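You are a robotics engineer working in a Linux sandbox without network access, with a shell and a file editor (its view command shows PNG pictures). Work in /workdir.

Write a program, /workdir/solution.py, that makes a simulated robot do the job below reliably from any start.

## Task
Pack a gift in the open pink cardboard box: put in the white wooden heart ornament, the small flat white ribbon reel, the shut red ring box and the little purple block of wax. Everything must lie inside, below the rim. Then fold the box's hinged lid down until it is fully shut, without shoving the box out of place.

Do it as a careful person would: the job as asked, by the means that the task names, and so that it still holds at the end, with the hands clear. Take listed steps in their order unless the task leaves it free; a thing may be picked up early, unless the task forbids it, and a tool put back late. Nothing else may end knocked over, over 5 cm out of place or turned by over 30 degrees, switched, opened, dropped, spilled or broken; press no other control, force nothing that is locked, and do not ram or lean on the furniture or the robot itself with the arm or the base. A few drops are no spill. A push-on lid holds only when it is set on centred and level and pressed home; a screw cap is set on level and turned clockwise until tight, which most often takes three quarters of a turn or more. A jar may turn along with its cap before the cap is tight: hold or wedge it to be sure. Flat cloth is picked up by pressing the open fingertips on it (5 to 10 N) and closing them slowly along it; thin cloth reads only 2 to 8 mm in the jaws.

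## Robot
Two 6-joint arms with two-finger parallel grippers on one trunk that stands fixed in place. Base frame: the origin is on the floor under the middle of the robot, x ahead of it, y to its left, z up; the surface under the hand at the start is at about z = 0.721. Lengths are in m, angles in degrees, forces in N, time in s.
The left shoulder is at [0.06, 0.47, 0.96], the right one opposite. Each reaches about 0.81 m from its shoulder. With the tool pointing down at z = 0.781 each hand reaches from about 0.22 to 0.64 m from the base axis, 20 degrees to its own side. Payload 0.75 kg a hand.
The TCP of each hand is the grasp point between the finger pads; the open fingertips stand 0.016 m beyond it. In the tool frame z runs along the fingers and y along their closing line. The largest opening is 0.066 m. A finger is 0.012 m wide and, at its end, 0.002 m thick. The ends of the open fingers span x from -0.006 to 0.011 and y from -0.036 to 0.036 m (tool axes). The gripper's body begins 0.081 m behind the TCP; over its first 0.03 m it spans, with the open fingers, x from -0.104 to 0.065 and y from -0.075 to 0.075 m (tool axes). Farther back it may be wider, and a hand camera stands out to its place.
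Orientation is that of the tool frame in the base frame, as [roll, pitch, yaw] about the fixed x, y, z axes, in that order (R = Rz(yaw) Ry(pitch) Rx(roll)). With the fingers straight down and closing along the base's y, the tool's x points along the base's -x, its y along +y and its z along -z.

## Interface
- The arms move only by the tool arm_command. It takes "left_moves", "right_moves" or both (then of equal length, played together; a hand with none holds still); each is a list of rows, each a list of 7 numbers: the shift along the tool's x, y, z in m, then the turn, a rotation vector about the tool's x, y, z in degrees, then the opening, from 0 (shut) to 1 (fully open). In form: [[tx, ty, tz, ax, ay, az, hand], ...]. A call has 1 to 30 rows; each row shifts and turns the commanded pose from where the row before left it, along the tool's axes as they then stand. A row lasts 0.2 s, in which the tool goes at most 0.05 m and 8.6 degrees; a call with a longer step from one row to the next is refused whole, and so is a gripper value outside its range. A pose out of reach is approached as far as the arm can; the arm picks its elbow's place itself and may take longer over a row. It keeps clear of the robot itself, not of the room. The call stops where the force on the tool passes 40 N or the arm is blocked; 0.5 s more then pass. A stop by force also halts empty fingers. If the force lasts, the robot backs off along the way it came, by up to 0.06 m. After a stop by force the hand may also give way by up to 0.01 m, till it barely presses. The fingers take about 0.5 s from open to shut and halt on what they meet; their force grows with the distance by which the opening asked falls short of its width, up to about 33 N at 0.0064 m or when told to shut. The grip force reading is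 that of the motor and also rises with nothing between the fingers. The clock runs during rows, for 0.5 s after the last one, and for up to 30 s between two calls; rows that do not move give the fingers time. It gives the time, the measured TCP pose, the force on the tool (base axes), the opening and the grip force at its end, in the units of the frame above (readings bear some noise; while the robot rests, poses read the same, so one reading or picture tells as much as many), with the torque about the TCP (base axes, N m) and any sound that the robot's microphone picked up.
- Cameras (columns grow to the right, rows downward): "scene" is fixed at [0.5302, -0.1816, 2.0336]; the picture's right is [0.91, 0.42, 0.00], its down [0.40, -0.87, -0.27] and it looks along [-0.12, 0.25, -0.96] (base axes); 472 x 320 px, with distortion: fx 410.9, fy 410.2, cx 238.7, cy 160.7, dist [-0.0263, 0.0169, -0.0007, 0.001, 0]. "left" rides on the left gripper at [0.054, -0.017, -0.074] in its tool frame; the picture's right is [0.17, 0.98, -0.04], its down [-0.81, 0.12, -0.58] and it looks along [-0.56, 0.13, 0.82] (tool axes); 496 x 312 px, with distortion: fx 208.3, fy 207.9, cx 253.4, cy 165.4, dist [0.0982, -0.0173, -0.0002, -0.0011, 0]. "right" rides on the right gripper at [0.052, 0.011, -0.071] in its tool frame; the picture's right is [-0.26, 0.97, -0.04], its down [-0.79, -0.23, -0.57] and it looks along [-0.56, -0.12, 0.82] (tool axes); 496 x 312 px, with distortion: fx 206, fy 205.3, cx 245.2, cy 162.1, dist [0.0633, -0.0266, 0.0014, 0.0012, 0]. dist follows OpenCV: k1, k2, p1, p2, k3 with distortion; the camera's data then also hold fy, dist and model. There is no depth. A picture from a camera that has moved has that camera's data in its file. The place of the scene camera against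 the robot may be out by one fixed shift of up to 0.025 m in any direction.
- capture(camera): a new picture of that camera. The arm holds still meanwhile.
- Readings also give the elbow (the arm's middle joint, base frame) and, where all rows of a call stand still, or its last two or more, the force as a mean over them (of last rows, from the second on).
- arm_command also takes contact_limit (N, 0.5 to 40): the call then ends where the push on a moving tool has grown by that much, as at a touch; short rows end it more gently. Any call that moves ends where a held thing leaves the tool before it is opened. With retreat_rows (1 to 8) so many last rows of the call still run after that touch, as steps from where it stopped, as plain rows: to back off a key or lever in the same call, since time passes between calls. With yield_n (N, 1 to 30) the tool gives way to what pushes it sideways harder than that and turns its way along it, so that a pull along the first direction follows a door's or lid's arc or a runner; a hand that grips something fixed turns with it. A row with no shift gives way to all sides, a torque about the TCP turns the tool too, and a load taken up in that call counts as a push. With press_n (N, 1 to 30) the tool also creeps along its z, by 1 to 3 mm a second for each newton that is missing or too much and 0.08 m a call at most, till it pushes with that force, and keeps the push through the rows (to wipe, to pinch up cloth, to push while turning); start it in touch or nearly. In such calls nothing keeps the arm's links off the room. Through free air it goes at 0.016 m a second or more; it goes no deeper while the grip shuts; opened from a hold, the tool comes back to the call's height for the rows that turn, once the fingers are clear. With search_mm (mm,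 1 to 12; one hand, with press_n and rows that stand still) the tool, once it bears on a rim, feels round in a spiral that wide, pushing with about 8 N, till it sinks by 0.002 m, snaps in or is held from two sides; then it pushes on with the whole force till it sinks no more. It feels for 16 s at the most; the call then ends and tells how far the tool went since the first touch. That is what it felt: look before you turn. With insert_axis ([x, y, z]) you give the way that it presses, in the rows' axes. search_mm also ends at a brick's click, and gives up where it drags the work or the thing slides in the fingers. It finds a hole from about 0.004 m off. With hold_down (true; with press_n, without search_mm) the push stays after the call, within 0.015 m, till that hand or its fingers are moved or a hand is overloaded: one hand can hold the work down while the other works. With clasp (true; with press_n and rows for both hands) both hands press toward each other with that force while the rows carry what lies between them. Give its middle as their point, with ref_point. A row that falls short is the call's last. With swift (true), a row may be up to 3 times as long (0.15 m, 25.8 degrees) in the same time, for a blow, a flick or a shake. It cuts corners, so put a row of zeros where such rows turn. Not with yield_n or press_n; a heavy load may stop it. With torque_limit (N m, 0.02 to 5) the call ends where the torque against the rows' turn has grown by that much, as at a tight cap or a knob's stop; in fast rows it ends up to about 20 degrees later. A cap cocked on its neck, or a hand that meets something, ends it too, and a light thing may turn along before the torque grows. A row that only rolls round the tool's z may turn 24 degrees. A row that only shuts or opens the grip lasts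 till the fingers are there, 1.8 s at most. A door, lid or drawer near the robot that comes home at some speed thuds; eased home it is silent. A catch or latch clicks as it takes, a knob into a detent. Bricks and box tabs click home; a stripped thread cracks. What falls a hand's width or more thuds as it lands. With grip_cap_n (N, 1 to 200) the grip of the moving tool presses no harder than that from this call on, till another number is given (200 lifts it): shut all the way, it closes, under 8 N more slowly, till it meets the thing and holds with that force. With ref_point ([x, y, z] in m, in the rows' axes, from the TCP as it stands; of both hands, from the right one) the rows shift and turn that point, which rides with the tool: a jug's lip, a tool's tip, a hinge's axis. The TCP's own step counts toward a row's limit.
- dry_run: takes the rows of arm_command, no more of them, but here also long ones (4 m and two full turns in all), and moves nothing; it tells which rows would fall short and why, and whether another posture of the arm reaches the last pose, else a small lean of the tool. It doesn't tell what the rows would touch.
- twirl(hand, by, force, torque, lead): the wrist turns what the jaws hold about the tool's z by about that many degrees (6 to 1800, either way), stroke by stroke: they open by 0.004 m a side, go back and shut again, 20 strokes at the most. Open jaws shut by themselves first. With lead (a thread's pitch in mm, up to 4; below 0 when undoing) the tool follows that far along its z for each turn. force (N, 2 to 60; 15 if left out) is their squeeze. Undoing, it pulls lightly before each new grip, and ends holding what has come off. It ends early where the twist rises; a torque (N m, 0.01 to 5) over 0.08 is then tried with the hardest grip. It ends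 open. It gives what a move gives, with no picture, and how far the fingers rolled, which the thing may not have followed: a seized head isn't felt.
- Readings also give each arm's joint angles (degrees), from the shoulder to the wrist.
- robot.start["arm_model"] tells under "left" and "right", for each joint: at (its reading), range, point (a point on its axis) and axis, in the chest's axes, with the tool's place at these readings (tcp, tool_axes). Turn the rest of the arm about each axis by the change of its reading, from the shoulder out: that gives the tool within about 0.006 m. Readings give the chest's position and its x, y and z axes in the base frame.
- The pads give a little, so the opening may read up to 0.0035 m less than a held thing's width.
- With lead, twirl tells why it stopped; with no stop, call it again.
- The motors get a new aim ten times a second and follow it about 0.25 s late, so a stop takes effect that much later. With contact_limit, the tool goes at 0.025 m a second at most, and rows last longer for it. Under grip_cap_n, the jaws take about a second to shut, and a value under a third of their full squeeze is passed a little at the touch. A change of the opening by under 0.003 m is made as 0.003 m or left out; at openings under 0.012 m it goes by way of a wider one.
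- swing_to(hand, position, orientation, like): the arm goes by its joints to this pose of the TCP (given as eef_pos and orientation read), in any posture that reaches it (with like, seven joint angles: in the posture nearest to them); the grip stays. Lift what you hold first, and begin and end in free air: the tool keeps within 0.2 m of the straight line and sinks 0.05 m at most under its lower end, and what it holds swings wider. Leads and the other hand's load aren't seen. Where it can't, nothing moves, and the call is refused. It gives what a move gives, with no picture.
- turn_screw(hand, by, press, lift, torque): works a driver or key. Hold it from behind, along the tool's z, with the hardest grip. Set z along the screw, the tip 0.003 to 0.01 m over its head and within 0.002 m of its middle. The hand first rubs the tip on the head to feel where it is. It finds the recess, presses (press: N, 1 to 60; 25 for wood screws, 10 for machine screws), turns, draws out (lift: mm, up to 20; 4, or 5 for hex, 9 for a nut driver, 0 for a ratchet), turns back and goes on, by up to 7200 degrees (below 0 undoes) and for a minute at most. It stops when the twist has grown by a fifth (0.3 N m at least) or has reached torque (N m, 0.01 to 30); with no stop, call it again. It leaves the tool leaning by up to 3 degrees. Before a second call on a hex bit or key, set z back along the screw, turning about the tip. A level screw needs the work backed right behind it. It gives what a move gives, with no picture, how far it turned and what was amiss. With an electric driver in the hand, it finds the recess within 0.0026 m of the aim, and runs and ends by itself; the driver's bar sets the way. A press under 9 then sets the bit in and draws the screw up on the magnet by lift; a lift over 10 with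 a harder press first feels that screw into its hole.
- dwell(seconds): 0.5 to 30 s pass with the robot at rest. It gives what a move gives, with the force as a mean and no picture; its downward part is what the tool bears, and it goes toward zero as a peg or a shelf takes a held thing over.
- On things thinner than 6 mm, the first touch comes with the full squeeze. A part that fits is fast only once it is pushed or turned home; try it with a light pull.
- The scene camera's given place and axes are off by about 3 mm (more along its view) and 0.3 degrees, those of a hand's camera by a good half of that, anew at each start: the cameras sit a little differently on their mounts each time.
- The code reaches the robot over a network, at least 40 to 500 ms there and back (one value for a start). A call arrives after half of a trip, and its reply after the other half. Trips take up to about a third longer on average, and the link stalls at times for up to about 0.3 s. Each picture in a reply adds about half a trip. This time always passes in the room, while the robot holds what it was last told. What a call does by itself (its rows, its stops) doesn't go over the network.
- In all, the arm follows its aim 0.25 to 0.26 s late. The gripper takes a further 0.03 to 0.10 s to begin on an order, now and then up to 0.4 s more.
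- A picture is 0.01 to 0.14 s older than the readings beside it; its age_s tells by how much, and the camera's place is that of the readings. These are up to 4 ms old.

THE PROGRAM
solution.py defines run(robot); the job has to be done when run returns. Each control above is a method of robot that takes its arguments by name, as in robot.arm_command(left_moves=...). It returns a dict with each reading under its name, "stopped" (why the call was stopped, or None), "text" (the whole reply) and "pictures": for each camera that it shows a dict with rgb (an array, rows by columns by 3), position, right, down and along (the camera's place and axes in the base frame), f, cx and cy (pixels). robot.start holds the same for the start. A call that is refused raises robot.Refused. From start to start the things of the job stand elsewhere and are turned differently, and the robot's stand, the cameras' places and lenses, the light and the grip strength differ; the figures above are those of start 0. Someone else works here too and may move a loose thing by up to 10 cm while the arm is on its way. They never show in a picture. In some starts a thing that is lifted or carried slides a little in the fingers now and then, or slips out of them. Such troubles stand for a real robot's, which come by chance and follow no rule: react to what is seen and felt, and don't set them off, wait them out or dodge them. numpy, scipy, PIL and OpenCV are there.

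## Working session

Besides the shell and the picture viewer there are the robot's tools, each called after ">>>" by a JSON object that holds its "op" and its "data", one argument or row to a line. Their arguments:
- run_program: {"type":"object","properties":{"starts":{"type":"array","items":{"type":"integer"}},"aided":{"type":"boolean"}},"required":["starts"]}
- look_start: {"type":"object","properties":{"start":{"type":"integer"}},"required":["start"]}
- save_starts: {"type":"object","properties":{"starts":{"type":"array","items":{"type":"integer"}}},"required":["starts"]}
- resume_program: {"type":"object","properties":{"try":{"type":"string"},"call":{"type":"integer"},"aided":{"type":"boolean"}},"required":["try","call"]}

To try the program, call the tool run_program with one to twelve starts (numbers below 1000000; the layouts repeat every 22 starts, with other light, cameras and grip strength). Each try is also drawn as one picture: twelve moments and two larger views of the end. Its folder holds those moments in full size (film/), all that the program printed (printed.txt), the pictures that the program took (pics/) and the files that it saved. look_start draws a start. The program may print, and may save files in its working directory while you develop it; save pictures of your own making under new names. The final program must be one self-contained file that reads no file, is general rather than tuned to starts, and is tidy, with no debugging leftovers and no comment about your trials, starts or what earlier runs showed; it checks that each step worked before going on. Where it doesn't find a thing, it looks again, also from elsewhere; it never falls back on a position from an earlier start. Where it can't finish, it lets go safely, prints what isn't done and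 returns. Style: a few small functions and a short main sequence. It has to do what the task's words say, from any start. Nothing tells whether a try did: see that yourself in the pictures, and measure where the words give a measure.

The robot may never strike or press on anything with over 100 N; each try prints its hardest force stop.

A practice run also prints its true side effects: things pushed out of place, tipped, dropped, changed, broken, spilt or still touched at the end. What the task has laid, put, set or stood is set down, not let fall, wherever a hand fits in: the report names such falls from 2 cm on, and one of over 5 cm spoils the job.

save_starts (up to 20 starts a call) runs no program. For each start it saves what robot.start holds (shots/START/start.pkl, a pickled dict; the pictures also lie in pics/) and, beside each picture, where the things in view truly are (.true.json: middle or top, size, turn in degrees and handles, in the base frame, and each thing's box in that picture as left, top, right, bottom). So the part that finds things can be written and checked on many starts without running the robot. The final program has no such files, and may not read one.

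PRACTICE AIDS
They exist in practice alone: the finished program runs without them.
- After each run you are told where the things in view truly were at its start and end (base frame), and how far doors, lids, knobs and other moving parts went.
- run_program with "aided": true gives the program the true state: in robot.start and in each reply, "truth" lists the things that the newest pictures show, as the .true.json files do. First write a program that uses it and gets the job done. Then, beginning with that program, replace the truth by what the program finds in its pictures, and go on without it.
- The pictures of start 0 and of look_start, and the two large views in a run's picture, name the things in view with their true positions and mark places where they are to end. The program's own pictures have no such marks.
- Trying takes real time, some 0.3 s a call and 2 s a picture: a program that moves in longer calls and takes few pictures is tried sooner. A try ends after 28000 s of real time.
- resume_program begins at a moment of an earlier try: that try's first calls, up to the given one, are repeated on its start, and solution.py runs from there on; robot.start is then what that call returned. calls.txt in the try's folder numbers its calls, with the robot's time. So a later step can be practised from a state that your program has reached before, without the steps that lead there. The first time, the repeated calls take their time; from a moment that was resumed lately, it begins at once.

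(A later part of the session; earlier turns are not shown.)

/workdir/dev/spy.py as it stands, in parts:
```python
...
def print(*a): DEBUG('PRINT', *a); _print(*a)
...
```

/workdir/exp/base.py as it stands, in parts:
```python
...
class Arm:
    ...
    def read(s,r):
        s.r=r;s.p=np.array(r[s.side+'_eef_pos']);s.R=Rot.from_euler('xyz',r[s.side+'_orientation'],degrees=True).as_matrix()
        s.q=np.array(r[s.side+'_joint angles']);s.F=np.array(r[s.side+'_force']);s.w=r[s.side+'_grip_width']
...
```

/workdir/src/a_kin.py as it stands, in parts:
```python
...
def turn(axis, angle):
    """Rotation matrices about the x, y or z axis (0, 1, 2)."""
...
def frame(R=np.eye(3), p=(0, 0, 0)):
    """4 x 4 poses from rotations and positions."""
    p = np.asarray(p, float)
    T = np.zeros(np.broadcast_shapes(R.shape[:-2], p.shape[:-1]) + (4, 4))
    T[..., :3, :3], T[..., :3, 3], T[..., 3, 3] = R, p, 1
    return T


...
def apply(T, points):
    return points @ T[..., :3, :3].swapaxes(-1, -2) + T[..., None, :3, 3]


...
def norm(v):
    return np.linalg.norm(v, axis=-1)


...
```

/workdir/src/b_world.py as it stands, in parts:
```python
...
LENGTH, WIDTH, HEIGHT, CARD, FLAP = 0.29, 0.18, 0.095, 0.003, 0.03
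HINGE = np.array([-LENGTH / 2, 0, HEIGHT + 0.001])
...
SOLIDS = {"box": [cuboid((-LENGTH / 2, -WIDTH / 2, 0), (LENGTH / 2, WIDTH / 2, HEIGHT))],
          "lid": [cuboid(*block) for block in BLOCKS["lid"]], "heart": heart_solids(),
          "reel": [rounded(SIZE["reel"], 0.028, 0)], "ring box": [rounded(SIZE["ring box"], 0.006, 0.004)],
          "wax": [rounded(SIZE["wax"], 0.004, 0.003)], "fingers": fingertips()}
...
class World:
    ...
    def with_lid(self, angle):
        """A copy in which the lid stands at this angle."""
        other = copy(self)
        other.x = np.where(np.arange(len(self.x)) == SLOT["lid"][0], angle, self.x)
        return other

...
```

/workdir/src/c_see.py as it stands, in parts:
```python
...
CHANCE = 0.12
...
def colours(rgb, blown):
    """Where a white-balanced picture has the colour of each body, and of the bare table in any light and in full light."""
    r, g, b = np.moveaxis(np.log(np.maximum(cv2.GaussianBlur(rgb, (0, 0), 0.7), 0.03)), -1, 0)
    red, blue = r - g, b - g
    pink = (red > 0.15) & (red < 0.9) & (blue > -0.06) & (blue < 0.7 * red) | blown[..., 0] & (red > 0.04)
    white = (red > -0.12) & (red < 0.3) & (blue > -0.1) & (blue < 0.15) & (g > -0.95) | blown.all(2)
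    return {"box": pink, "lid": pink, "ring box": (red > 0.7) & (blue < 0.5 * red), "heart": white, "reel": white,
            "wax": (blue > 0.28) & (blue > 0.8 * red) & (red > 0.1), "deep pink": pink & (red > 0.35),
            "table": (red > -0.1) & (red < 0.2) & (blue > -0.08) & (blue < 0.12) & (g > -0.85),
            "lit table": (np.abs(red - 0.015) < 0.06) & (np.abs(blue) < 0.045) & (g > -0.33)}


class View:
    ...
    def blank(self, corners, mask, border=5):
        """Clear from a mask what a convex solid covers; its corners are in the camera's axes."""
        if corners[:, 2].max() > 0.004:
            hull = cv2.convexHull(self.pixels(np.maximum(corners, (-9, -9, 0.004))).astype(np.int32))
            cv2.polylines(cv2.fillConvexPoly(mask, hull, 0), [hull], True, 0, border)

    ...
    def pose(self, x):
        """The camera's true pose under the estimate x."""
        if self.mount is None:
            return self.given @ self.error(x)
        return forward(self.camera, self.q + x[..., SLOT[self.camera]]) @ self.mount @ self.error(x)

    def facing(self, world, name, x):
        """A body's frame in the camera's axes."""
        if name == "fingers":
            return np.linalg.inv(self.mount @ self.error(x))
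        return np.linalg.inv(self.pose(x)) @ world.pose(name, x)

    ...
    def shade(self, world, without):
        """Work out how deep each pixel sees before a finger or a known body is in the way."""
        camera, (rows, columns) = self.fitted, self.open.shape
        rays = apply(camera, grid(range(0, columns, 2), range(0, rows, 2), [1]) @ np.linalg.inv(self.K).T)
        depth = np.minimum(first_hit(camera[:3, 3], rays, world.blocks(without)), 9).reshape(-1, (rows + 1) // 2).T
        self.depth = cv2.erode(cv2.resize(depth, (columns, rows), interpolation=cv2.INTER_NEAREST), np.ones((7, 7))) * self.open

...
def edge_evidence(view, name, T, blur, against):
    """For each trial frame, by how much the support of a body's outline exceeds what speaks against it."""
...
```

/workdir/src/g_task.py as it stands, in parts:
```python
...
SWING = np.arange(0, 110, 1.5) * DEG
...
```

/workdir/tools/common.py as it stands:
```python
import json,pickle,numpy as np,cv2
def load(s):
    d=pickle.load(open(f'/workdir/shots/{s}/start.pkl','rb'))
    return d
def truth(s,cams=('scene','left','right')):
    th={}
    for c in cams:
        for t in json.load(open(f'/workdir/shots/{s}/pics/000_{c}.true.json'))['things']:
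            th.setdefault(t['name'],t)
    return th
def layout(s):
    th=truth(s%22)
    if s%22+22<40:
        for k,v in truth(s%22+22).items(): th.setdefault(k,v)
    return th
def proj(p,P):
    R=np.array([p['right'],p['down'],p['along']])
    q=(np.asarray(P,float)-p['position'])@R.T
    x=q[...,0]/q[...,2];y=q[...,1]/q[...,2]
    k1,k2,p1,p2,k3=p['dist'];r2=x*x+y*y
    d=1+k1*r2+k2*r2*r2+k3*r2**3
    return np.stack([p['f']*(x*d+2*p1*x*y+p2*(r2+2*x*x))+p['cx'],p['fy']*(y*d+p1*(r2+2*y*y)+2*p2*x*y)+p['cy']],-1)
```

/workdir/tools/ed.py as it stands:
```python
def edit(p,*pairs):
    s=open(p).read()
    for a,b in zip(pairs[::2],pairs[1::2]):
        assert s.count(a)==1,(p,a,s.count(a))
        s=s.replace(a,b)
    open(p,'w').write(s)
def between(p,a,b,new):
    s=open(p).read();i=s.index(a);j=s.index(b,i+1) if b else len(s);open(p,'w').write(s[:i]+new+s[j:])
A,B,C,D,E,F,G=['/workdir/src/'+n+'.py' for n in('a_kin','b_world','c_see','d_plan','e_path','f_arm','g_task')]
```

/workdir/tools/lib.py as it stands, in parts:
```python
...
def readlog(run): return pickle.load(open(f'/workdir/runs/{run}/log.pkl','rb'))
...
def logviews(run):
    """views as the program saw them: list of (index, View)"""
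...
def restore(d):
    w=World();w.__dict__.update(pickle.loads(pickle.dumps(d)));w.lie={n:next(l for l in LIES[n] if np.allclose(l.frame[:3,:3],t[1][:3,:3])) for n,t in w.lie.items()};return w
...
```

```bash
cd /workdir && cat dev/spy.py; for f in /tmp/t43.py /tmp/t45.py /tmp/v3.py tools/brief.py; do echo "=== $f"; cat $f; done; ls runs | tr '\n' ' '
```

```text
# ---- development only
import pickle, time, traceback
np.set_printoptions(precision=2, suppress=True, linewidth=220)
NOTES, SPY = [], [None]
def DEBUG(*a):
    NOTES.append(f'[{len(SPY[0].log)-1}] ' + ' '.join(f'{x:.3g}' if isinstance(x, float) else str(x) for x in a))
class Spy:
    def __init__(s, robot):
        if len(robot.start.get('pictures') or ()) < 3: robot.start['pictures'] = {c: robot.capture(camera=c)['pictures'][c] for c in ('scene', 'left', 'right')}
        s.robot, s.start, s.Refused, s.log, s.seen = robot, robot.start, robot.Refused, [('start', {}, robot.start)], []
    def __getattr__(s, name):
        def call(**kw):
            r = getattr(s.robot, name)(**kw); s.log.append((name, kw, r))
            extra = [l for l in r.get('text', '').split('\n') if l and not l.startswith(('t:', 'left_', 'right_', 'chest', 'stops so far', 'stopped in')) and 'joints allow' not in l] if name != 'capture' else []
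            if extra or r.get('stopped'): DEBUG('ROBOT', r.get('stopped'), extra)
            if name == 'capture': r['pictures'][kw['camera']]['i'] = len(s.log) - 1
            news = []
            for t in r.get('truth', []):
                if t['name'] in ('heart ornament', 'ribbon reel', 'ring box', 'wax melt', 'shoe box', 'shoe box lid'):
                    now = np.array([t['now']] if 'now' in t else [*np.array(t['centre']) * 1e3, t['yaw'], t['tilt']]).round().astype(int)
                    if abs(now - s.truth.get(t['name'], -999)).max() > 1:
                        s.truth[t['name']] = now; news.append(t['name'].replace('shoe box lid', 'lid').replace('shoe ', '')[:4] + ' ' + ' '.join(map(str, now)))
            if news: DEBUG('TRUE', '; '.join(news))
            return r
        return call
    truth = {}
_init, _observe, _run, _print = View.__init__, observe, run, print
def _init2(s, picture, *a):
    _init(s, picture, *a); s.i = picture.get('i')
View.__init__ = _init2
def print(*a): DEBUG('PRINT', *a); _print(*a)
def observe(world, view):
    state = lambda: {k: pickle.loads(pickle.dumps(v)) for k, v in {**world.__dict__, 'lie': {n: tuple(l) for n, l in world.lie.items()}}.items() if k not in ('room', 'litter')}
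    before = state(); m = _observe(world, view)
    if view.i == len(SPY[0].log) - 1:
        SPY[0].seen.append((view.i, before, state(), m, np.packbits(view.open)))
        DEBUG('see', view.camera[0], ' '.join(f'{n[:4]}:{v:.2f}' for n, v in m.items()), f"lid {world.x[1] / DEG:.1f}")
    return m
def run(robot):
    spy = SPY[0] = Spy(robot); t = time.process_time()
    try: _run(spy)
    except Exception: print(traceback.format_exc()[-600:])
    DEBUG('cpu', time.process_time() - t)
    pickle.dump(spy.log, open('log.pkl', 'wb')); pickle.dump(spy.seen, open('seen.pkl', 'wb')); open('notes.txt', 'w').write('\n'.join(NOTES) + '\n')
=== /tmp/t43.py
exec(open('/workdir/tools/lib.py').read())
runs=['018_start14','018_start7','016_start11','018_start4','017_start9','018_start10','016_start1','016_start2','016_start8','017_start15','017_start16','018_start5'][int(sys.argv[1])::2]
for run in runs:
    seen={s[0]:s for s in pickle.load(open(f'/workdir/runs/{run}/seen.pkl','rb'))}
    idx=[int(l[1:l.index(']')]) for l in open(f'/workdir/runs/{run}/notes.txt') if 'strayed? box' in l];R=[]
    for v in logviews(run):
        if v.i not in idx: continue
        row=[]
        for d in (0,.025,.07):
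            w=restore(seen[max(k for k in seen if k<v.i)][2]);v.fitted=v.pose(w.x)
            if w.lid<1.5 or v.i in seen: break
            true=w.spot('box').copy();a=RNG.uniform(0,7);w.x[SLOT['box'][:3]]+=np.array([np.cos(a),np.sin(a),RNG.normal()])*d;spot=w.spot('box')
            f=search(w,[v],w.lie['box'],near(spot,.13,50*DEG));st=evidence(w,[v],f.lie,spot[None])[0]
            row+=[f.score-max(st,0),st,norm((f.spot-true)[:2])*1e3 if f.spot is not None else -1]
        if row: R.append(row);(row[2]>12 or row[5]>12 or row[8]>12) and print("   !",v.i,np.array(row))
    R=np.array(R);print(run,len(R))
    print("  still shift max",R[:,2].max().round(1),"stayed min",R[:,1].min().round(1),"moved margins",np.sort(R[:,3])[:2],np.sort(R[:,6])[:2])
=== /tmp/t45.py
exec(open('/workdir/tools/lib.py').read())
runs=[r.split('/')[-1] for r in sorted(glob.glob('/workdir/runs/01[6-9]_*')+glob.glob('/workdir/runs/021_*')) if '019_start14' not in r][int(sys.argv[1])::2]
D={}
for run in runs:
    seen={s[0]:s for s in pickle.load(open(f'/workdir/runs/{run}/seen.pkl','rb'))};log=readlog(run);lid=None;L={}
    for i,(n,k,r) in enumerate(log):
        for t in r.get('truth',[]):
            if t['name']=='shoe box lid': lid=t['now']
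        L[i]=lid
    out=[]
    for v in logviews(run):
        if v.i not in seen: continue
        w=restore(seen[v.i][2]);w.x[1]=L[v.i]*DEG;v.open&=np.unpackbits(seen[v.i][4])[:v.open.size].reshape(v.open.shape)
        def cov(names):
            m=np.ones_like(v.open)
            for n in names:
                for c in SOLIDS[n]: v.blank(apply(v.facing(w,n,w.x),c),m,1)
            return m==0
        a,b,g=cov(['lid']),cov(['box']),cov([n for n in w.known if n in GIFTS])
        ok=(v.open>0)&~ndimage.binary_dilation(g,iterations=5)
        r_,g_,b_=np.moveaxis(np.log(np.maximum(cv2.GaussianBlur(v.rgb,(0,0),.7),.03)),-1,0);F=np.dstack([r_-g_,b_-g_,g_,v.colours['lid']])
        S=[]
        for m in (ndimage.binary_erosion(a,iterations=4),ndimage.binary_erosion(b&~a,iterations=4),~ndimage.binary_dilation(a|b,iterations=5)&ndimage.binary_dilation(a|b,iterations=40)):
            p=F[m&ok];S.append(p[RNG.choice(len(p),300)] if len(p)>500 else None)
        out.append((v.i,v.camera,L[v.i],S))
    D[run]=out
    s=[(S[0][:,3].mean(),i,c[0],l,np.median(S[0],0)[:3]) for i,c,l,S in out if S[0] is not None];s.sort(key=lambda x:x[0])
    print(run,' | '.join(f'{x[0]:.2f} {x[1]}{x[2]} {x[3]:.0f} {x[4]}' for x in s[:2]),'n<.7:',sum(x[0]<.7 for x in s),'/',len(s),flush=True)
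pickle.dump(D,open(f'/tmp/pink{sys.argv[1]}.pkl','wb'))
=== /tmp/v3.py
exec(open('/workdir/tools/lib.py').read())
# usage: RUN idx idx ... : overlays of the estimate after each view
run=sys.argv[1];want=[int(a) for a in sys.argv[2:] if a.isdigit()];z=float(([a[2:] for a in sys.argv if a.startswith('z=')]+['1.3'])[0])
seen={s[0]:s for s in pickle.load(open(f'/workdir/runs/{run}/seen.pkl','rb'))}
ims=[]
for v in logviews(run):
    if v.i in want:
        if v.i in seen:
            w=restore(seen[v.i][2]);v.open=np.unpackbits(seen[v.i][4])[:v.open.size].reshape(v.open.shape)
            ims.append(label(draw(w,v,[] if 'raw' in sys.argv else w.known,z=z),v.i))
        else: ims.append(label(draw(World(),v,[],z=z),v.i))
sheet(ims,int(1400/z/496) or 1)
=== tools/brief.py
# compact digest of a run's notes
import sys,re,glob
for pat in sys.argv[1:]:
  for d in sorted(glob.glob(f'/workdir/runs/{pat}*'),key=lambda d:int(d.split('start')[1])):
    try: L=open(d+'/notes.txt').read().split('\n')
    except Exception: print(d,'no notes');continue
    out=[];lid=None;npress=0
    for l in L:
        m=re.match(r'\[(\d+)\] (.*)',l)
        if not m:
            if l.strip(): out.append(l[:200])
            continue
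        i,t=m.groups()
        if t.startswith('plan'): p=t.replace('ring box','ring').split();out.append(f'{p[1][:4]}/{p[2][0]}{p[5]}({float(p[3]):.1f},{float(p[4]):.1f})')
        elif t.startswith('PRINT'): out.append(f'\n    [{i}] !!{t[6:110]}')
        elif t.startswith('ROBOT'): out.append(f'<{i} '+t[6:].replace('None ','').replace('heard: ','')[:70]+'>')
        elif t.startswith('stroke') and 'cost' not in t: out.append('S'+t.split()[1][0]+t[t.rindex('['):].replace(' ','_').replace('__','_'))
        elif t.startswith('gauge'): out.append('g'+t.split()[1]);lid=1
        elif t.startswith('see') and lid: lid-=1;out.append('>'+t.split()[-1])
        elif t.startswith('press'): out[-1]+='.'
        elif t.startswith('TRUE') and 'lid' in t and int(i)>1: out.append('T'+re.search(r'lid (-?\d+)',t).group(1))
        elif t.startswith('cpu'): out.append(f'calls {i}')
    print(d.split('/')[-1],' '.join(out))
003_start0 004_start0 005_start0 006_start13 006_start14 006_start17 006_start3 007_start13 007_start17 007_start3 008_start0 008_start1 009_start0 009_start1 009_start10 009_start2 009_start3 009_start4 009_start5 009_start6 009_start7 009_start8 009_start9 010_start5 011_start0 011_start1 011_start2 011_start3 011_start4 011_start6 011_start7 011_start8 012_start0 013_start0 014_start0 014_start3 014_start6 014_start8 015_start0 015_start3 015_start6 015_start8 016_start0 016_start1 016_start11 016_start15 016_start2 016_start8 017_start0 017_start15 017_start16 017_start20 017_start6 017_start9 018_start10 018_start12 018_start14 018_start4 018_start5 018_start7 019_start13 019_start14 019_start17 019_start18 019_start3 019_start4 020_start3 021_start14 021_start19 021_start21 021_start28 021_start34 021_start36 fake_start0 fake_start1 fake_start10 fake_start11 fake_start12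 fake_start13 fake_start14 fake_start15 fake_start16 fake_start17 fake_start18 fake_start19 fake_start2 fake_start20 fake_start21 fake_start3 fake_start4 fake_start5 fake_start6 fake_start7 fake_start8 fake_start9 fakex_start3 
```

```bash
cd /workdir && cat tools/fake.py | head -150; python3 tools/brief.py 021_start14 | cut -c1-220 | head -80
```

```text
"""Offline stand-in: python3 tools/fake.py START [move=NAME:CALL:dx:dy:dyaw] [slip=NAME:LIE:ROWS] [lie=NAME:K] ..."""
import sys,os,glob,time
sys.path.insert(0,'/workdir/tools')
from common import load,layout
for f in sorted(glob.glob('/workdir/src/[a-z]_*.py'))+['/workdir/dev/spy.py']: exec(compile(open(f).read(),f,'exec'))
TRUE={'heart':'heart ornament','reel':'ribbon reel','ring box':'ring box','wax':'wax melt'}
COL={'heart':(1.1,1.1,1.08),'reel':(1.12,1.12,1.12),'ring box':(.9,.15,.2),'wax':(.5,.3,.7),'box':(1.15,.66,.78),'lid':(1.15,.66,.78)}
def hull(c):
    e=np.unique(ConvexHull(c).equations.round(6),axis=0);return e.astype(np.float32),c.mean(0),norm(c-c.mean(0)).max()
HULL={n:[hull(c) for c in SOLIDS[n]] for n in GIFTS+('lid',)}
HULL['box']=[hull(cuboid(*b)) for b in BLOCKS['box']+[((-LENGTH/2,-WIDTH/2,0),(LENGTH/2,WIDTH/2,CARD))]]
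class Fake:
    class Refused(Exception): pass
    def __init__(s,n,args):
        s.start=load(n);th=layout(n);s.rng=np.random.default_rng(n);b=th['shoe box'];l=th['shoe box lid'];s.table=b['foot_top_z'][0];s.lid=l['now']*DEG
        f=np.array(b['centre'])-l['pivot'];yaw=(b['yaw']+90)*DEG
        if np.cos(yaw)*f[0]+np.sin(yaw)*f[1]<0: yaw+=np.pi
        s.T={'box':frame(turn(2,yaw),[*b['centre'][:2],s.table])}
        for k,t in TRUE.items(): s.T[k]=frame(turn(2,th[t]['yaw']*DEG),[*th[t]['centre'][:2],s.table])
        s.clutter=[(frame(turn(2,t['yaw']*DEG),t['centre']),hull(cuboid(-np.array(t['size'])/2-1e-3,np.array(t['size'])/2))) for k,t in th.items() if 'size' in t and k not in list(TRUE.values())+['shoe box'] and t['foot_top_z'][0]>s.table-.01 and t['centre'][0]<1]
        p=s.start['pictures']['scene'];v=View(p,white_point(p['rgb']),'scene');w=World();w.x[0]=s.table;w.x[1]=s.lid;w.put(LIES['box'][0],np.r_[b['centre'][:2],yaw],[.01]*3);map_table(w,[v]);s.w=w
        s.off={k:s.rng.normal(size=6)*DOUBT[k+' mean']*.8 for k in SHOULDER};s.q={k:inverse(k,read_pose(s.start,k)) for k in SHOULDER}
        s.aim={k:forward(k,s.q[k]-LAG.mean(0)*leverage(k,s.q[k])) for k in SHOULDER};s.width={k:FULL for k in SHOULDER};s.held=None;s.t=0;s.calls=0;s.rows=0
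        s.mount={k:np.linalg.inv(read_pose(s.start,k))@camera_pose(s.start['pictures'][k]) for k in SHOULDER};s.rays={}
        s.args=[(a.split('=')[0],a.split('=')[1].replace('_',' ').split(':')) for a in args if '=' in a]
        for k,a in s.args:
            if k=='lie': s.T[a[0]]=s.T[a[0]]@LIES[a[0]][int(a[1])].frame
    def tcp(s,k): return forward(k,s.q[k]+s.off[k])
    def inside(s,n): return (abs((np.linalg.inv(s.T['box'])@s.T[n])[:2,3])<(LENGTH/2,WIDTH/2)).all()
    def rest(s,n,lie=None):
        lie=lie or max(LIES[n],key=lambda l:l.frame[2,:3]@s.T[n][2,:3]);T=s.T[n]@np.linalg.inv(lie.frame);c=apply(s.T[n],CORE[n]).mean(0)
        s.T[n]=frame(turn(2,np.arctan2(T[1,0],T[0,0])),[0,0,s.table+CARD*s.inside(n)])@lie.frame;s.T[n][:2,3]+=(c-apply(s.T[n],CORE[n]).mean(0))[:2];s.held=None
    def arm_command(s,left_moves=None,right_moves=None,**kw):
        k='left' if left_moves else 'right';stopped=None;text='';s.calls+=1
        for key,a in s.args:
            if key=='move' and int(a[1])==s.calls:
                p=s.T[a[0]][:3,3];M=frame(turn(2,float(a[4])*DEG),p+[float(a[2]),float(a[3]),0])@frame(p=-p)
                for n in [a[0]]+[g for g in GIFTS if a[0]=='box' and s.inside(g) and not(s.held and s.held[0]==g)]: s.T[n]=M@s.T[n]
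        for row in left_moves or right_moves:
            if norm(np.array(row[:3]))>.05 or norm(np.array(row[3:6]))>8.6 or not 0<=row[6]<=1: raise s.Refused('long row')
        for row in left_moves or right_moves:
            s.t+=.2;s.aim[k]=s.aim[k]@frame(Rotation.from_rotvec(row[3:6],degrees=True).as_matrix(),row[:3]);c=inverse(k,s.aim[k]);lv=leverage(k,c)
            s.q[k]=np.clip(s.q[k],c+LAG[1]*lv*.9,c+LAG[0]*lv*1.1);T=s.tcp(k);want=row[6]*FULL
            if s.held and s.held[1]==k:
                n=s.held[0];s.T[n]=T@s.held[2];s.rows+=1
                slip=[a for key,a in s.args if key=='slip' and a[0]==n and int(a[2])==s.rows]
                if slip: s.rest(n,LIES[n][int(slip[0][1])]);slip[0][0]='';s.width[k]=0;stopped='the held thing left the tool';break
                if want>s.width[k]: s.rest(n);s.width[k]=want
            else:
                for n in GIFTS if want==0 and s.width[k]>0 else ():
                    ys=np.arange(-.04,.04,.0005);P=apply(np.linalg.inv(s.T[n])@T,np.c_[ys*0+.004,ys,ys*0+.011]);m=np.any([(P@e[:,:3].T+e[:,3]).max(1)<0 for e,_,_ in HULL[n]],0)
                    if m.any(): want=np.ptp(ys[m]);s.held=n,k,frame(p=(0,-ys[m].mean(),0))@np.linalg.inv(T)@s.T[n];s.rows=0
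                s.width[k]=want
            p=apply(np.linalg.inv(s.T['box'])@T,TIP[None])[0]-HINGE;r=np.hypot(p[0],p[2]);a=np.arctan2(p[2],p[0])-.009/r
            if s.width[k]==0 and abs(p[1])<.09 and r<.29 and s.lid-.2<a<s.lid:
                if a<.005<s.lid: text+='heard: click'
                s.lid=a*(a>=.005)
        if stopped: s.aim[k]=forward(k,s.q[k])
        s.t+=1;out={'stopped':stopped,'text':text,'t':s.t}
        for k in SHOULDER:
            T=forward(k,s.q[k]);out.update({k+'_eef_pos':T[:3,3].tolist(),k+'_orientation':Rotation.from_matrix(T[:3,:3]).as_euler('xyz',degrees=True).tolist(),k+'_grip_width':s.width[k],k+'_force':[0,0,0],k+'_grasp_force':0})
        return out
    def capture(s,camera):
        p=dict(s.start['pictures'][camera]);H,W=p['rgb'].shape[:2];C=camera_pose(p);s.T['lid']=s.T['box']@frame(turn(1,-s.lid),HINGE)
        things=[(s.T[n],h,COL[n]) for n in s.T for h in HULL[n]]+[(T,h,(.2,.4,.35)) for T,h in s.clutter]
        if camera!='scene':
            G=forward(camera,s.q[camera])@s.mount[camera];p.update(position=G[:3,3],right=G[:3,0],down=G[:3,1],along=G[:3,2]);C=s.tcp(camera)@s.mount[camera]
            for c in SOLIDS['fingers']: things.append((s.tcp(camera),hull(np.r_[c,2*c[4:]-c[:4]]-np.sign(c[0,1])*np.array([0,(FULL-s.width[camera])/2,0])),(.1,.1,.1)))
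        else:
            for k in SHOULDER:
                c,r=arm_spheres(k,s.q[k],hand_spheres(k,FULL));things+=[(np.eye(4),hull((c[i][:,None]+cuboid([-.02]*3,[.02]*3)).reshape(-1,3)),(.1,.1,.1)) for i in(slice(12,31),slice(30,37))]
        if camera not in s.rays:
            u=cv2.undistortPoints(grid(range(H),range(W))[:,None,::-1].copy(),np.array([[p['f'],0,p['cx']],[0,p['fy'],p['cy']],[0,0,1]]),np.array(p['dist']))[:,0];u=np.c_[u,np.ones(H*W)];s.rays[camera]=u/norm(u)[:,None]
        d=s.rays[camera]@C[:3,:3].T;eye=C[:3,3];z=(s.table-eye[2])/np.minimum(d[:,2],-1e-3);g=eye+d*z[:,None]
        img=np.where(((s.w.inland(g)>0)&(g[:,0]>.18))[:,None],1,np.array([.2,.25,.25]))
        for n in GIFTS: img*=1-.3*np.exp(-((g-apply(s.T[n],CORE[n]).mean(0)*(1,1,0)-UP*s.table)**2).sum(1)/SIZE[n][0]**2)[:,None]
        for T,(e,c,r),col in things:
            v=apply(T,c[None])[0]-eye;i=np.flatnonzero(d@v>np.sqrt(v@v-r*r)) if norm(v)>r else np.arange(len(d))
            N=np.float32(e[:,:3]@T[:3,:3].T);rate=N@np.float32(d[i]).T+1e-9;t=np.float32(-(N@(eye-T[:3,3])+e[:,3]))[:,None]/rate
            tin=np.where(rate<0,t,-9);a=tin.max(0);hit=(a>0)&(a<np.where(rate>0,t,9).min(0))&(a<z[i]);i=i[hit];z[i]=a[hit];img[i]=np.outer(.72+N[tin[:,hit].argmax(0)]@(.12,.08,.28),col)
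        img=cv2.GaussianBlur(img.reshape(H,W,3),(0,0),.8)*190+s.rng.normal(0,2,(H,W,3));p['rgb']=np.clip(img,0,255).astype(np.uint8);s.t+=.4
        return {'pictures':{camera:p}}
n=int(sys.argv[1]);tag=([a for a in sys.argv[2:] if '=' not in a]+[''])[0];d=f'/workdir/runs/fake{tag}_start{n}';os.makedirs(d,exist_ok=True);os.chdir(d)
r=Fake(n,sys.argv[2:]);run(r)
_print(sys.argv[1:],'in',[f'{g}:{r.T[g][2,2]:.1f}' for g in GIFTS if r.inside(g)],f'lid {r.lid/DEG:.0f} t {r.t:.0f} cpu {time.process_time():.0f}','plans',[' '.join(l.split()[2:]) for l in NOTES if ' plan ' in l and float(l.split()[-2])+float(l.split()[-3])>.9])
021_start14 
    [31] !!Trouble: the lid does not stand open hear/r30(0.7,0.3) <62 stopped in row 13 (right hand): the held thing left the tool; the comm> 
    [62] !!Trouble: the heart slipped out of the fingers 
    [84] !!Trouble: the lid does not stand open reel/l20(0.1,0.0) ring/l10(0.2,0.1) wax/l0(0.3,0.1) 
    [190] !!Trouble: not packed: heart hear/r30(0.2,0.5) hear/l10(0.1,0.5) 
    [283] !!Trouble: the wax is not where it was set down 
    [336] !!Trouble: not packed: wax 
    [388] !!Trouble: not packed: wax 
    [438] !!Trouble: not packed: wax 
    [438] !!Not done: the lid is open, and these are not known to be packed: wax calls 439
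```

```bash
cd /workdir && export OMP_NUM_THREADS=1 && cp -r src /tmp/src_bak_ctx && python3 - <<'E'
exec(open('tools/ed.py').read())
edit(C,"    pink = (red > 0.15) & (red < 0.9) & (blue > -0.06) & (blue < 0.7 * red) | blown[..., 0] & (red > 0.04)\n",
"    pink = (red > np.clip(0.105 - 0.4 * g, 0.035, 0.17)) & (red < 0.9) & (blue > -0.03) & (blue < 0.7 * red + 0.02)\n    pink |= blown[..., 0] & (red > 0.04)\n")
E
(python3 /tmp/t45.py 0 > /tmp/o0 2>&1 & python3 /tmp/t45.py 1 > /tmp/o1 2>&1; wait); cat /tmp/o0 /tmp/o1 | cut -c1-150
```

```text
016_start0 0.95 3s 98 [ 0.18  0.04 -0.11] | 0.99 236s 98 [ 0.18  0.04 -0.08] n<.7: 0 / 46
016_start11 0.00 25r 102 [-0.   -0.   -0.91] | 0.97 122s 102 [ 0.44  0.06 -0.74] n<.7: 1 / 36
016_start2 0.47 152l 105 [ 0.16  0.06 -0.2 ] | 0.53 149l 105 [ 0.37  0.05 -0.46] n<.7: 2 / 31
017_start0 0.98 3s 98 [ 0.18  0.04 -0.11] | 1.00 148s 98 [ 0.18  0.04 -0.09] n<.7: 0 / 23
017_start16 0.53 81r 105 [ 0.28  0.07 -0.  ] | 0.94 73r 105 [0.22 0.07 0.19] n<.7: 1 / 41
017_start6 0.99 3s 98 [ 0.44  0.1  -0.47] | 0.99 305s 98 [ 0.44  0.1  -0.46] n<.7: 0 / 101
018_start10 0.91 34r 100 [ 0.5   0.11 -0.59] | 0.98 194r 100 [ 0.47  0.11 -0.6 ] n<.7: 0 / 36
018_start14 0.01 120r 105 [0.02 0.04 0.15] | 0.04 80r 105 [-0.01 -0.05  0.27] n<.7: 15 / 69
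018_start5 0.79 9l 100 [0.31 0.09 0.01] | 0.95 123l 100 [ 0.49  0.11 -0.56] n<.7: 0 / 18
019_start13 0.98 169s 105 [0.22 0.04 0.02] | 0.99 3s 105 [ 0.32  0.03 -0.39] n<.7: 0 / 29
019_start18 1.00 3s 102 [ 0.36  0.15 -0.29] | 1.00 5l 102 [ 0.39  0.12 -0.58] n<.7: 0 / 38
019_start4 0.16 9l 105 [ 0.06  0.04 -1.95] | 0.79 37l 105 [ 0.29  0.1  -0.35] n<.7: 1 / 31
021_start19 0.91 22l 101 [0.13 0.04 0.16] | 0.96 245r 3 [ 0.23  0.07 -0.06] n<.7: 0 / 68
021_start28 0.25 86l 98 [0.03 0.01 0.06] | 0.97 217s 98 [0.22 0.05 0.07] n<.7: 1 / 31
021_start36 1.00 15l 105 [ 0.38  0.18 -0.32] | 1.00 17l 105 [ 0.35  0.18 -0.31] n<.7: 0 / 34
016_start1 0.95 198l 105 [ 0.5   0.1  -0.73] | 0.99 3s 105 [0.24 0.08 0.11] n<.7: 0 / 31
016_start15 0.30 352l 102 [ 0.    0.03 -0.24] | 0.99 3s 102 [ 0.37  0.08 -0.2 ] n<.7: 1 / 116
016_start8 0.00 77l 99 [ 0.    0.02 -0.28] | 0.98 192r 99 [ 0.53  0.19 -1.05] n<.7: 1 / 35
017_start15 0.95 13l 102 [ 0.36  0.08 -0.37] | 0.99 201r 3 [0.38 0.12 0.04] n<.7: 0 / 29
017_start20 1.00 3s 98 [ 0.26  0.05 -0.02] | 1.00 5l 98 [ 0.24  0.08 -0.06] n<.7: 0 / 59
017_start9 1.00 218l -0 [ 0.37  0.09 -0.28] | 1.00 3s 101 [ 0.39  0.11 -0.25] n<.7: 0 / 25
018_start12 0.99 20r 105 [ 0.35  0.08 -0.25] | 1.00 3s 105 [ 0.39  0.04 -0.42] n<.7: 0 / 23
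018_start4 0.77 40l 105 [ 0.26  0.1  -0.28] | 0.83 50l 105 [ 0.28  0.1  -0.16] n<.7: 0 / 31
018_start7 0.99 12l 105 [0.11 0.04 0.05] | 1.00 108s 105 [0.11 0.04 0.12] n<.7: 0 / 52
019_start17 1.00 3s 105 [ 0.33  0.11 -0.16] | 1.00 5l 105 [ 0.33  0.11 -0.23] n<.7: 0 / 28
019_start3 0.99 52r 105 [ 0.31  0.13 -0.3 ] | 1.00 3s 105 [ 0.35  0.14 -0.25] n<.7: 0 / 122
021_start14 0.03 326l 105 [0.02 0.02 0.32] | 0.04 84r 105 [0.05 0.04 0.11] n<.7: 18 / 108
021_start21 0.97 19l 105 [ 0.37  0.09 -0.26] | 0.99 215s 105 [ 0.31  0.09 -0.11] n<.7: 0 / 29
021_start34 1.00 15l 105 [ 0.42  0.06 -0.52] | 1.00 17l 105 [ 0.41  0.05 -0.58] n<.7: 0 / 25
```

```bash
cd /workdir && sed -n '/^\[190\]/,/^\[300\]/p' runs/021_start14/notes.txt | grep -v -E "route|lower|strayed" | cut -c1-170 | head -70
```

```text
[190] see l box:0.79 lid:0.11 reel:0.75 ring:0.71 wax:0.73 fing:0.87 lid 105.9
[190] PRINT Trouble: not packed: heart
[192] see s box:0.79 lid:0.36 reel:0.94 ring:0.70 wax:0.72 lid 105.7
[194] see l box:0.63 lid:0.55 reel:0.70 ring:0.71 wax:0.75 fing:0.85 lid 98.0
[196] see l box:0.79 lid:0.11 reel:0.81 ring:0.74 wax:0.80 fing:0.83 lid 98.0
[198] see l box:0.79 lid:0.10 reel:0.70 ring:0.71 fing:0.80 lid 98.0
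[200] see l box:0.83 lid:0.26 reel:0.94 fing:0.76 lid 98.0
[203] see r box:0.65 fing:0.83 lid 98.0
[205] see r box:0.72 lid:0.39 fing:0.83 lid 98.3
[208] see r box:0.71 lid:0.51 ring:0.74 fing:0.69 lid 98.4
[210] see r box:0.75 lid:0.16 reel:0.67 ring:0.59 wax:0.70 fing:0.84 lid 98.4
[210] see r box:0.75 lid:0.13 reel:0.68 ring:0.59 wax:0.71 fing:0.84 lid 98.4
[210] lid is at 105
[210] locate heart [ 0.85 -0.43  2.66] [1.0, 6.9, 1.1, 1.1]
[210] plan heart right 0.176 0.508 30
[213] see r box:0.70 lid:0.66 fing:0.80 lid 106.2
[216] see r box:0.70 lid:0.74 hear:0.51 fing:0.84 lid 106.2
[222] at grip [0.67 2.31 3.45]
[223] grip heart 0.049 32.3
[224] TRUE hear 573 -130 850 -11 91
[226] TRUE hear 358 -146 867 30 91
[228] see r  lid 106.2
[229] TRUE hear 358 -138 859 29 91
[230] TRUE hear 358 -137 857 29 91
[231] TRUE hear 323 -86 745 29 91
[232] TRUE hear 322 -82 738 30 91
[233] TRUE hear 322 -82 732 30 91
[233] at place [0.36 1.15 3.4 ] 0.049
[234] TRUE hear 323 -80 732 29 91
[237] see r box:0.66 lid:0.69 reel:0.86 ring:0.63 hear:0.78 fing:0.49 lid 106.1
[237] plan heart left 0.138 0.545 10
[241] see l box:0.75 reel:0.83 hear:0.67 fing:0.79 lid 106.1
[244] see l box:0.61 hear:0.67 fing:0.80 lid 106.0
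[250] at grip [-1.15 -1.19 -0.21]
[251] grip heart 0.049 33
[252] TRUE hear 326 -80 857 30 91
[254] TRUE hear 428 192 904 162 96
[255] TRUE hear 422 225 870 -150 91
[257] see l box:0.80 ring:0.78 wax:0.67 lid 106.0
[258] TRUE hear 422 228 862 -150 92
[259] TRUE hear 421 230 756 -149 91
[260] TRUE hear 420 229 749 -150 90
[261] TRUE hear 426 222 757 -149 68; ring 474 164 736 -175 0; wax  424 215 737 48 21
[261] at place [ 4.   -4.17  5.13] 0.049
[262] TRUE hear 421 229 749 -144 90; wax  421 218 733 46 0
[265] see l box:0.80 ring:0.08 hear:0.50 fing:0.57 lid 106.0
[267] see l box:0.80 reel:0.54 ring:0.31 hear:0.46 fing:0.34 lid 106.0
[269] see l box:0.80 ring:0.20 hear:0.44 fing:0.65 lid 106.0
[269] locate heart [0.44 0.3  0.16] [0.5, 7.5, 0.8, 0.4]
[271] see l box:0.80 reel:0.76 ring:0.11 hear:0.60 fing:0.79 lid 106.0
[273] see l box:0.80 reel:0.77 ring:0.09 hear:0.66 fing:0.89 lid 106.0
[275] see l box:0.81 lid:0.50 reel:0.82 ring:0.09 hear:0.57 fing:0.90 lid 105.9
[277] see l box:0.80 reel:0.79 ring:0.11 hear:0.45 fing:0.69 lid 105.9
[277] locate ring box [0.48 0.16 1.63] [9.8, 8.7]
[279] see l box:0.78 lid:0.29 reel:0.72 hear:0.51 ring:0.58 fing:0.80 lid 105.9
[281] see l box:0.78 reel:0.66 hear:0.50 ring:0.55 fing:0.74 lid 105.9
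[283] see l box:0.80 lid:0.22 reel:0.81 hear:0.51 ring:0.54 fing:0.72 lid 105.8
[283] locate wax None [0.0, 0.0]
[283] PRINT Trouble: the wax is not where it was set down
[285] locate wax None [0.0, 0.0]
[285] see s box:0.78 lid:0.38 reel:0.94 hear:0.79 ring:0.32 lid 105.5
[287] see l box:0.79 lid:0.20 reel:0.75 hear:0.65 ring:0.52 fing:0.89 lid 105.7
[289] see l box:0.74 lid:0.50 reel:0.84 hear:0.26 ring:0.23 fing:0.85 lid 92.2
[291] see l fing:0.62 lid 92.2
[293] see l box:0.80 lid:0.09 reel:0.72 ring:0.17 fing:0.76 lid 92.3
[297] see r box:0.67 lid:0.13 reel:0.70 hear:0.30 ring:0.19 fing:0.70 lid 92.2
[299] see r box:0.71 lid:0.20 fing:0.77 lid 92.2
[301] see r box:0.70 lid:0.10 hear:0.31 fing:0.70 lid 92.2
[303] see r box:0.71 lid:0.05 fing:0.69 lid 92.2
[303] see r box:0.71 lid:0.05 fing:0.69 lid 92.2
```

```bash
cd /workdir && export OMP_NUM_THREADS=1 && grep -E "see |lid is" runs/021_start14/notes.txt | sed -n '1,26p' | cut -c1-110; python3 /tmp/v3.py 021_start14 65 67 69 71 73 76 78 80 82 84 z=0.9
```

```text
[15] see l box:0.79 lid:0.31 wax:0.81 fing:0.75 lid 105.5
[17] see l box:0.77 lid:0.45 ring:0.85 wax:0.79 fing:0.77 lid 104.8
[19] see l box:0.69 lid:0.13 fing:0.69 lid 104.9
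[21] see l box:0.75 lid:0.48 ring:0.85 fing:0.66 lid 104.7
[24] see r box:0.79 lid:0.01 fing:0.78 lid 104.9
[26] see r box:0.76 lid:0.44 fing:0.66 lid 105.0
[29] see r box:0.72 lid:0.76 fing:0.78 lid 105.0
[31] see r box:0.75 lid:0.40 ring:0.87 fing:0.77 lid 104.6
[31] see r box:0.75 lid:0.40 ring:0.87 fing:0.77 lid 104.6
[31] lid is at 0
[33] see s box:0.66 lid:0.80 ring:0.90 wax:0.79 lid -2.5
[35] see l box:0.46 lid:0.67 ring:0.89 wax:0.81 fing:0.84 lid -1.0
[37] see l box:0.65 lid:0.55 ring:0.90 wax:0.78 fing:0.84 lid -1.1
[39] see l box:0.72 lid:0.66 ring:0.73 wax:0.80 fing:0.61 lid -1.2
[41] see l box:0.73 lid:0.65 ring:0.91 wax:0.80 fing:0.80 lid -1.2
[45] see r box:0.68 lid:0.54 ring:0.85 wax:0.75 fing:0.71 lid -1.2
[47] see r box:0.41 lid:0.27 ring:0.83 wax:0.71 fing:0.65 lid -1.2
[49] see r box:0.52 lid:0.20 ring:0.84 fing:0.64 lid -1.2
[51] see r box:0.30 lid:0.01 ring:0.01 wax:0.02 fing:0.57 lid -1.2
[51] see r box:0.30 lid:0.01 ring:0.02 wax:0.02 fing:0.57 lid -1.2
[51] lid is at 105
[55] see r box:0.76 reel:0.89 hear:0.77 fing:0.67 lid 105.0
[58] see r reel:0.85 hear:0.86 lid 105.0
[66] see s box:0.79 lid:0.37 ring:0.90 wax:0.79 lid 105.0
[68] see l box:0.66 lid:0.21 ring:0.87 wax:0.80 fing:0.74 lid 105.0
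[70] see l box:0.79 lid:0.50 fing:0.66 lid 104.8
```

View /workdir/view/a.png

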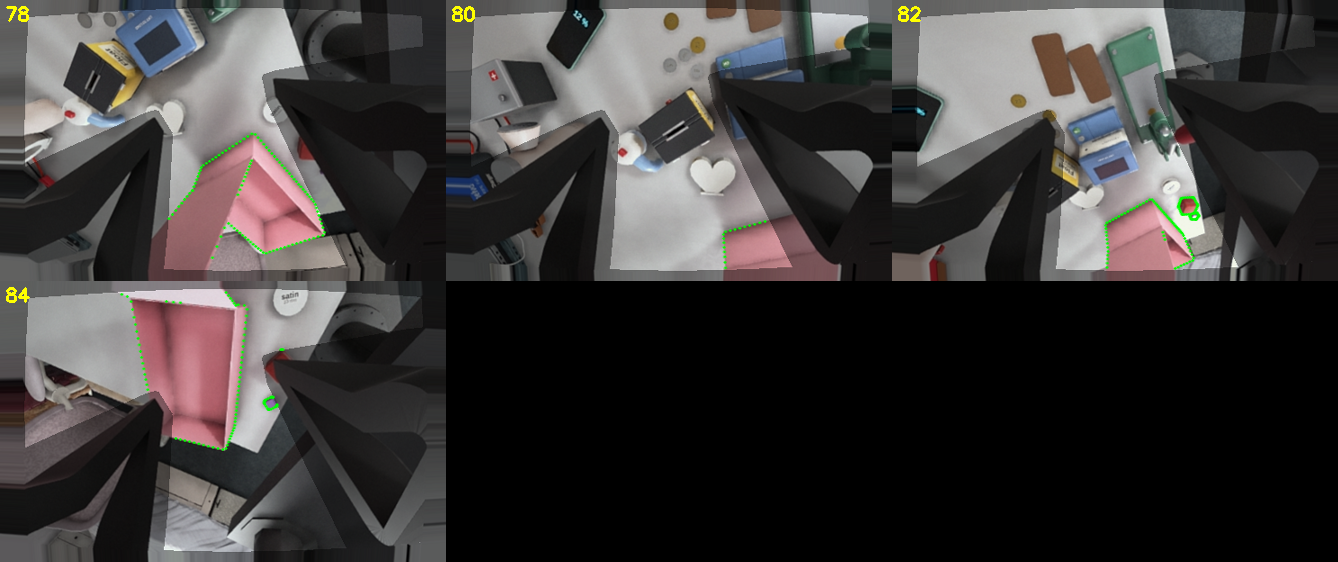

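```bash
cd /workdir && export OMP_NUM_THREADS=1 && cat > /tmp/t46.py <<'E'
exec(open('/workdir/tools/lib.py').read())
import re
runs=[r.split('/')[-1] for r in sorted(glob.glob('/workdir/runs/01[6-9]_*')+glob.glob('/workdir/runs/02[1-9]_*')) if '019_start14' not in r][int(sys.argv[1])::2]
D={}
for run in runs:
    seen={}
    for s in pickle.load(open(f'/workdir/runs/{run}/seen.pkl','rb')): seen.setdefault(s[0],s)
    log=readlog(run);lid=None;L={}
    for i,(n,k,r) in enumerate(log):
        for t in r.get('truth',[]):
            if t['name']=='shoe box lid': lid=t['now']
        L[i]=lid
    notes=open(f'/workdir/runs/{run}/notes.txt').read()
    gauges=[int(x) for x in re.findall(r'\[(\d+)\] gauge',notes)];ends=[int(x) for x in re.findall(r'\[(\d+)\] (?:lid is at|locate heart)',notes)]
    V=[v for v in logviews(run) if v.i in seen];sur=[]
    for e in sorted(set(ends)):
        s0=max([v.i for v in V if v.camera=='scene' and v.i<e],default=0);g=[v.i for v in V if s0<=v.i<=e]
        if len(g) in(9,17) and e-s0<45: sur.append(g)
    out={}
    for v in V:
        if v.i not in gauges and not any(v.i in g for g in sur): continue
        w=restore(seen[v.i][1 if v.i in gauges else 2]);v.open&=np.unpackbits(seen[v.i][4])[:v.open.size].reshape(v.open.shape);v.fitted=v.pose(w.x)
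        def cov(n,w):
            m=np.ones_like(v.open)
            for c in SOLIDS[n]: v.blank(apply(v.facing(w,n,w.x),c),m,1)
            return m==0
        box=cov('box',w);r_,g_,b_=np.moveaxis(np.log(np.maximum(cv2.GaussianBlur(v.rgb,(0,0),.7),.03)),-1,0);pink=v.colours['lid']
        glare=~pink&(np.minimum(r_,b_)>.08)
        scale=(norm(v.facing(w,"lid",w.x)[:3,3])/v.K[0,0])**2/(LENGTH*WIDTH)
        M=np.array([pink&~box,glare&~box,glare&box,~pink&~glare&~box,~pink&~glare&box])&(v.open>0)
        col=scale*np.array([M[:,cov('lid',w.with_lid(a))].sum(1) for a in SWING])
        v.shade(w,w.known);T=v.facing(w,'box',w.x)@frame(turn(1,-SWING),HINGE)
        ed=[edge_evidence(v,'lid',T,b,np.full(len(T),CHANCE)) for b in(1.2,2,4)]
        out[v.i]=(v.camera,L[v.i],col,np.array(ed))
    D[run]=(out,gauges,sur)
pickle.dump(D,open(f'/tmp/lid{sys.argv[1]}.pkl','wb'))
E
(python3 /tmp/t46.py 0 & python3 /tmp/t46.py 1; wait)
cat > /tmp/t47.py <<'E'
import pickle,numpy as np
np.set_printoptions(precision=2,suppress=True,linewidth=200)
D={**pickle.load(open('/tmp/lid0.pkl','rb')),**pickle.load(open('/tmp/lid1.pkl','rb'))};S=np.arange(0,110,1.5)
for name,W,k in(('now',(1,-1,-2,-1,-2),0),('g.3',(1,-.3,-.3,-1,-2),0),('g0',(1,0,0,-1,-2),0),('g.1',(1,-.1,0,-1,-2),0),('g.1+e',(1,-.1,0,-1,-2),.02),('g.1+e',(1,-.1,0,-1,-2),.05),('e',(0,)*5,1)):
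    f=lambda o:o[2]@W+k*o[3][1]
    A=[];B=[]
    for run,(out,g,sur) in D.items():
        for s in sur:
            e=sum(f(out[i]) for i in s);A.append((e[S>80].max()-e[S<80].max(),abs(S[e.argmax()]-out[s[-1]][1]),run))
        for a,b in zip(g[::2],g[1::2]):
            e1=f(out[a]);e=e1+f(out[b]);t=out[b][1];B.append((abs(S[e.argmax()]-t),abs(S[e1.argmax()]-t),e[abs(S-t)<6].max()-e[abs(S-t)>12].max(),run,b,t))
    print(name,k,len(A),'margins',np.sort([a[0] for a in A])[:5],'err',np.sort([a[1] for a in A])[-4:]);print('    gauge',len(B),np.sort([b[0] for b in B])[-5:],'scene only',np.sort([b[1] for b in B])[-5:],'margin',np.sort([b[2] for b in B])[:5])
E
python3 /tmp/t47.py
```

```text
Still running in the background as job /tmp/bash_jobs.1000/2f358412098c (pid 6088).
```

```bash
cat /tmp/bash_jobs.1000/2f358412098c/stdout; tail -20 /tmp/bash_jobs.1000/2f358412098c/stderr; ls -la /tmp/lid*.pkl
```

```text
bash: line 279:  6093 Killed                     python3 /tmp/t46.py 1
Traceback (most recent call last):
  File "/tmp/t47.py", line 3, in <module>
    D={**pickle.load(open('/tmp/lid0.pkl','rb')),**pickle.load(open('/tmp/lid1.pkl','rb'))};S=np.arange(0,110,1.5)
                                                               ~~~~^^^^^^^^^^^^^^^^^^^^^^
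FileNotFoundError: [Errno 2] No such file or directory: '/tmp/lid1.pkl'
-rw-r--r-- 1 agent agent 2028612 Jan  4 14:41 /tmp/lid0.pkl
```

```bash
cd /workdir && export OMP_NUM_THREADS=1 && sed -i 's/        out\[v.i\]=(v.camera/        v.slopes={};out[v.i]=(v.camera/' /tmp/t46.py && time python3 /tmp/t46.py 1 && python3 /tmp/t47.py
```

```text
now 0 79 margins [0.52 0.59 0.61 0.67 0.7 ] err [1.5 1.5 1.5 1.5]
    gauge 62 [ 98.7  98.7 101.6 101.7 101.7] scene only [ 99.2 100.2 101.7 101.7 103.1] margin [-0.26 -0.24 -0.23 -0.23 -0.17]
g.3 0 79 margins [0.52 0.61 0.66 0.7  0.76] err [1.5 1.5 1.5 1.5]
    gauge 62 [ 98.7 100.2 101.6 101.7 101.7] scene only [ 99.2 100.2 101.7 101.7 103.1] margin [-0.38 -0.26 -0.21 -0.17 -0.16]
g0 0 79 margins [0.52 0.61 0.65 0.71 0.73] err [1.5 1.5 1.5 1.5]
    gauge 62 [ 98.7 100.2 101.6 101.7 101.7] scene only [ 99.2 100.2 101.7 101.7 103.1] margin [-0.45 -0.26 -0.21 -0.17 -0.16]
g.1 0 79 margins [0.52 0.61 0.66 0.72 0.73] err [1.5 1.5 1.5 1.5]
    gauge 62 [ 98.7 100.2 101.6 101.7 101.7] scene only [ 99.2 100.2 101.7 101.7 103.1] margin [-0.43 -0.26 -0.21 -0.17 -0.16]
g.1+e 0.02 79 margins [0.66 0.73 0.84 0.9  0.93] err [1.5 1.5 1.5 1.5]
    gauge 62 [ 97.2  98.7  99.2 100.2 101.6] scene only [ 99.2 100.2 101.6 101.7 101.7] margin [-0.36 -0.14 -0.13 -0.12 -0.06]
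g.1+e 0.05 79 margins [0.61 0.84 1.02 1.05 1.24] err [1.5 1.5 1.5 1.5]
    gauge 62 [  4.5   5.7  99.2 100.2 101.6] scene only [ 99.2 100.2 101.6 101.7 101.7] margin [-0.25 -0.06 -0.06  0.05  0.09]
e 1 79 margins [-29.04 -20.33 -20.15 -18.94 -18.6 ] err [105. 105. 105. 105.]
    gauge 62 [105. 105. 105. 105. 105.] scene only [105. 105. 105. 105. 105.] margin [-5.37 -4.15 -3.95 -3.64 -3.57]
real	0m49.477s
user	0m50.692s
sys	0m1.581s
```

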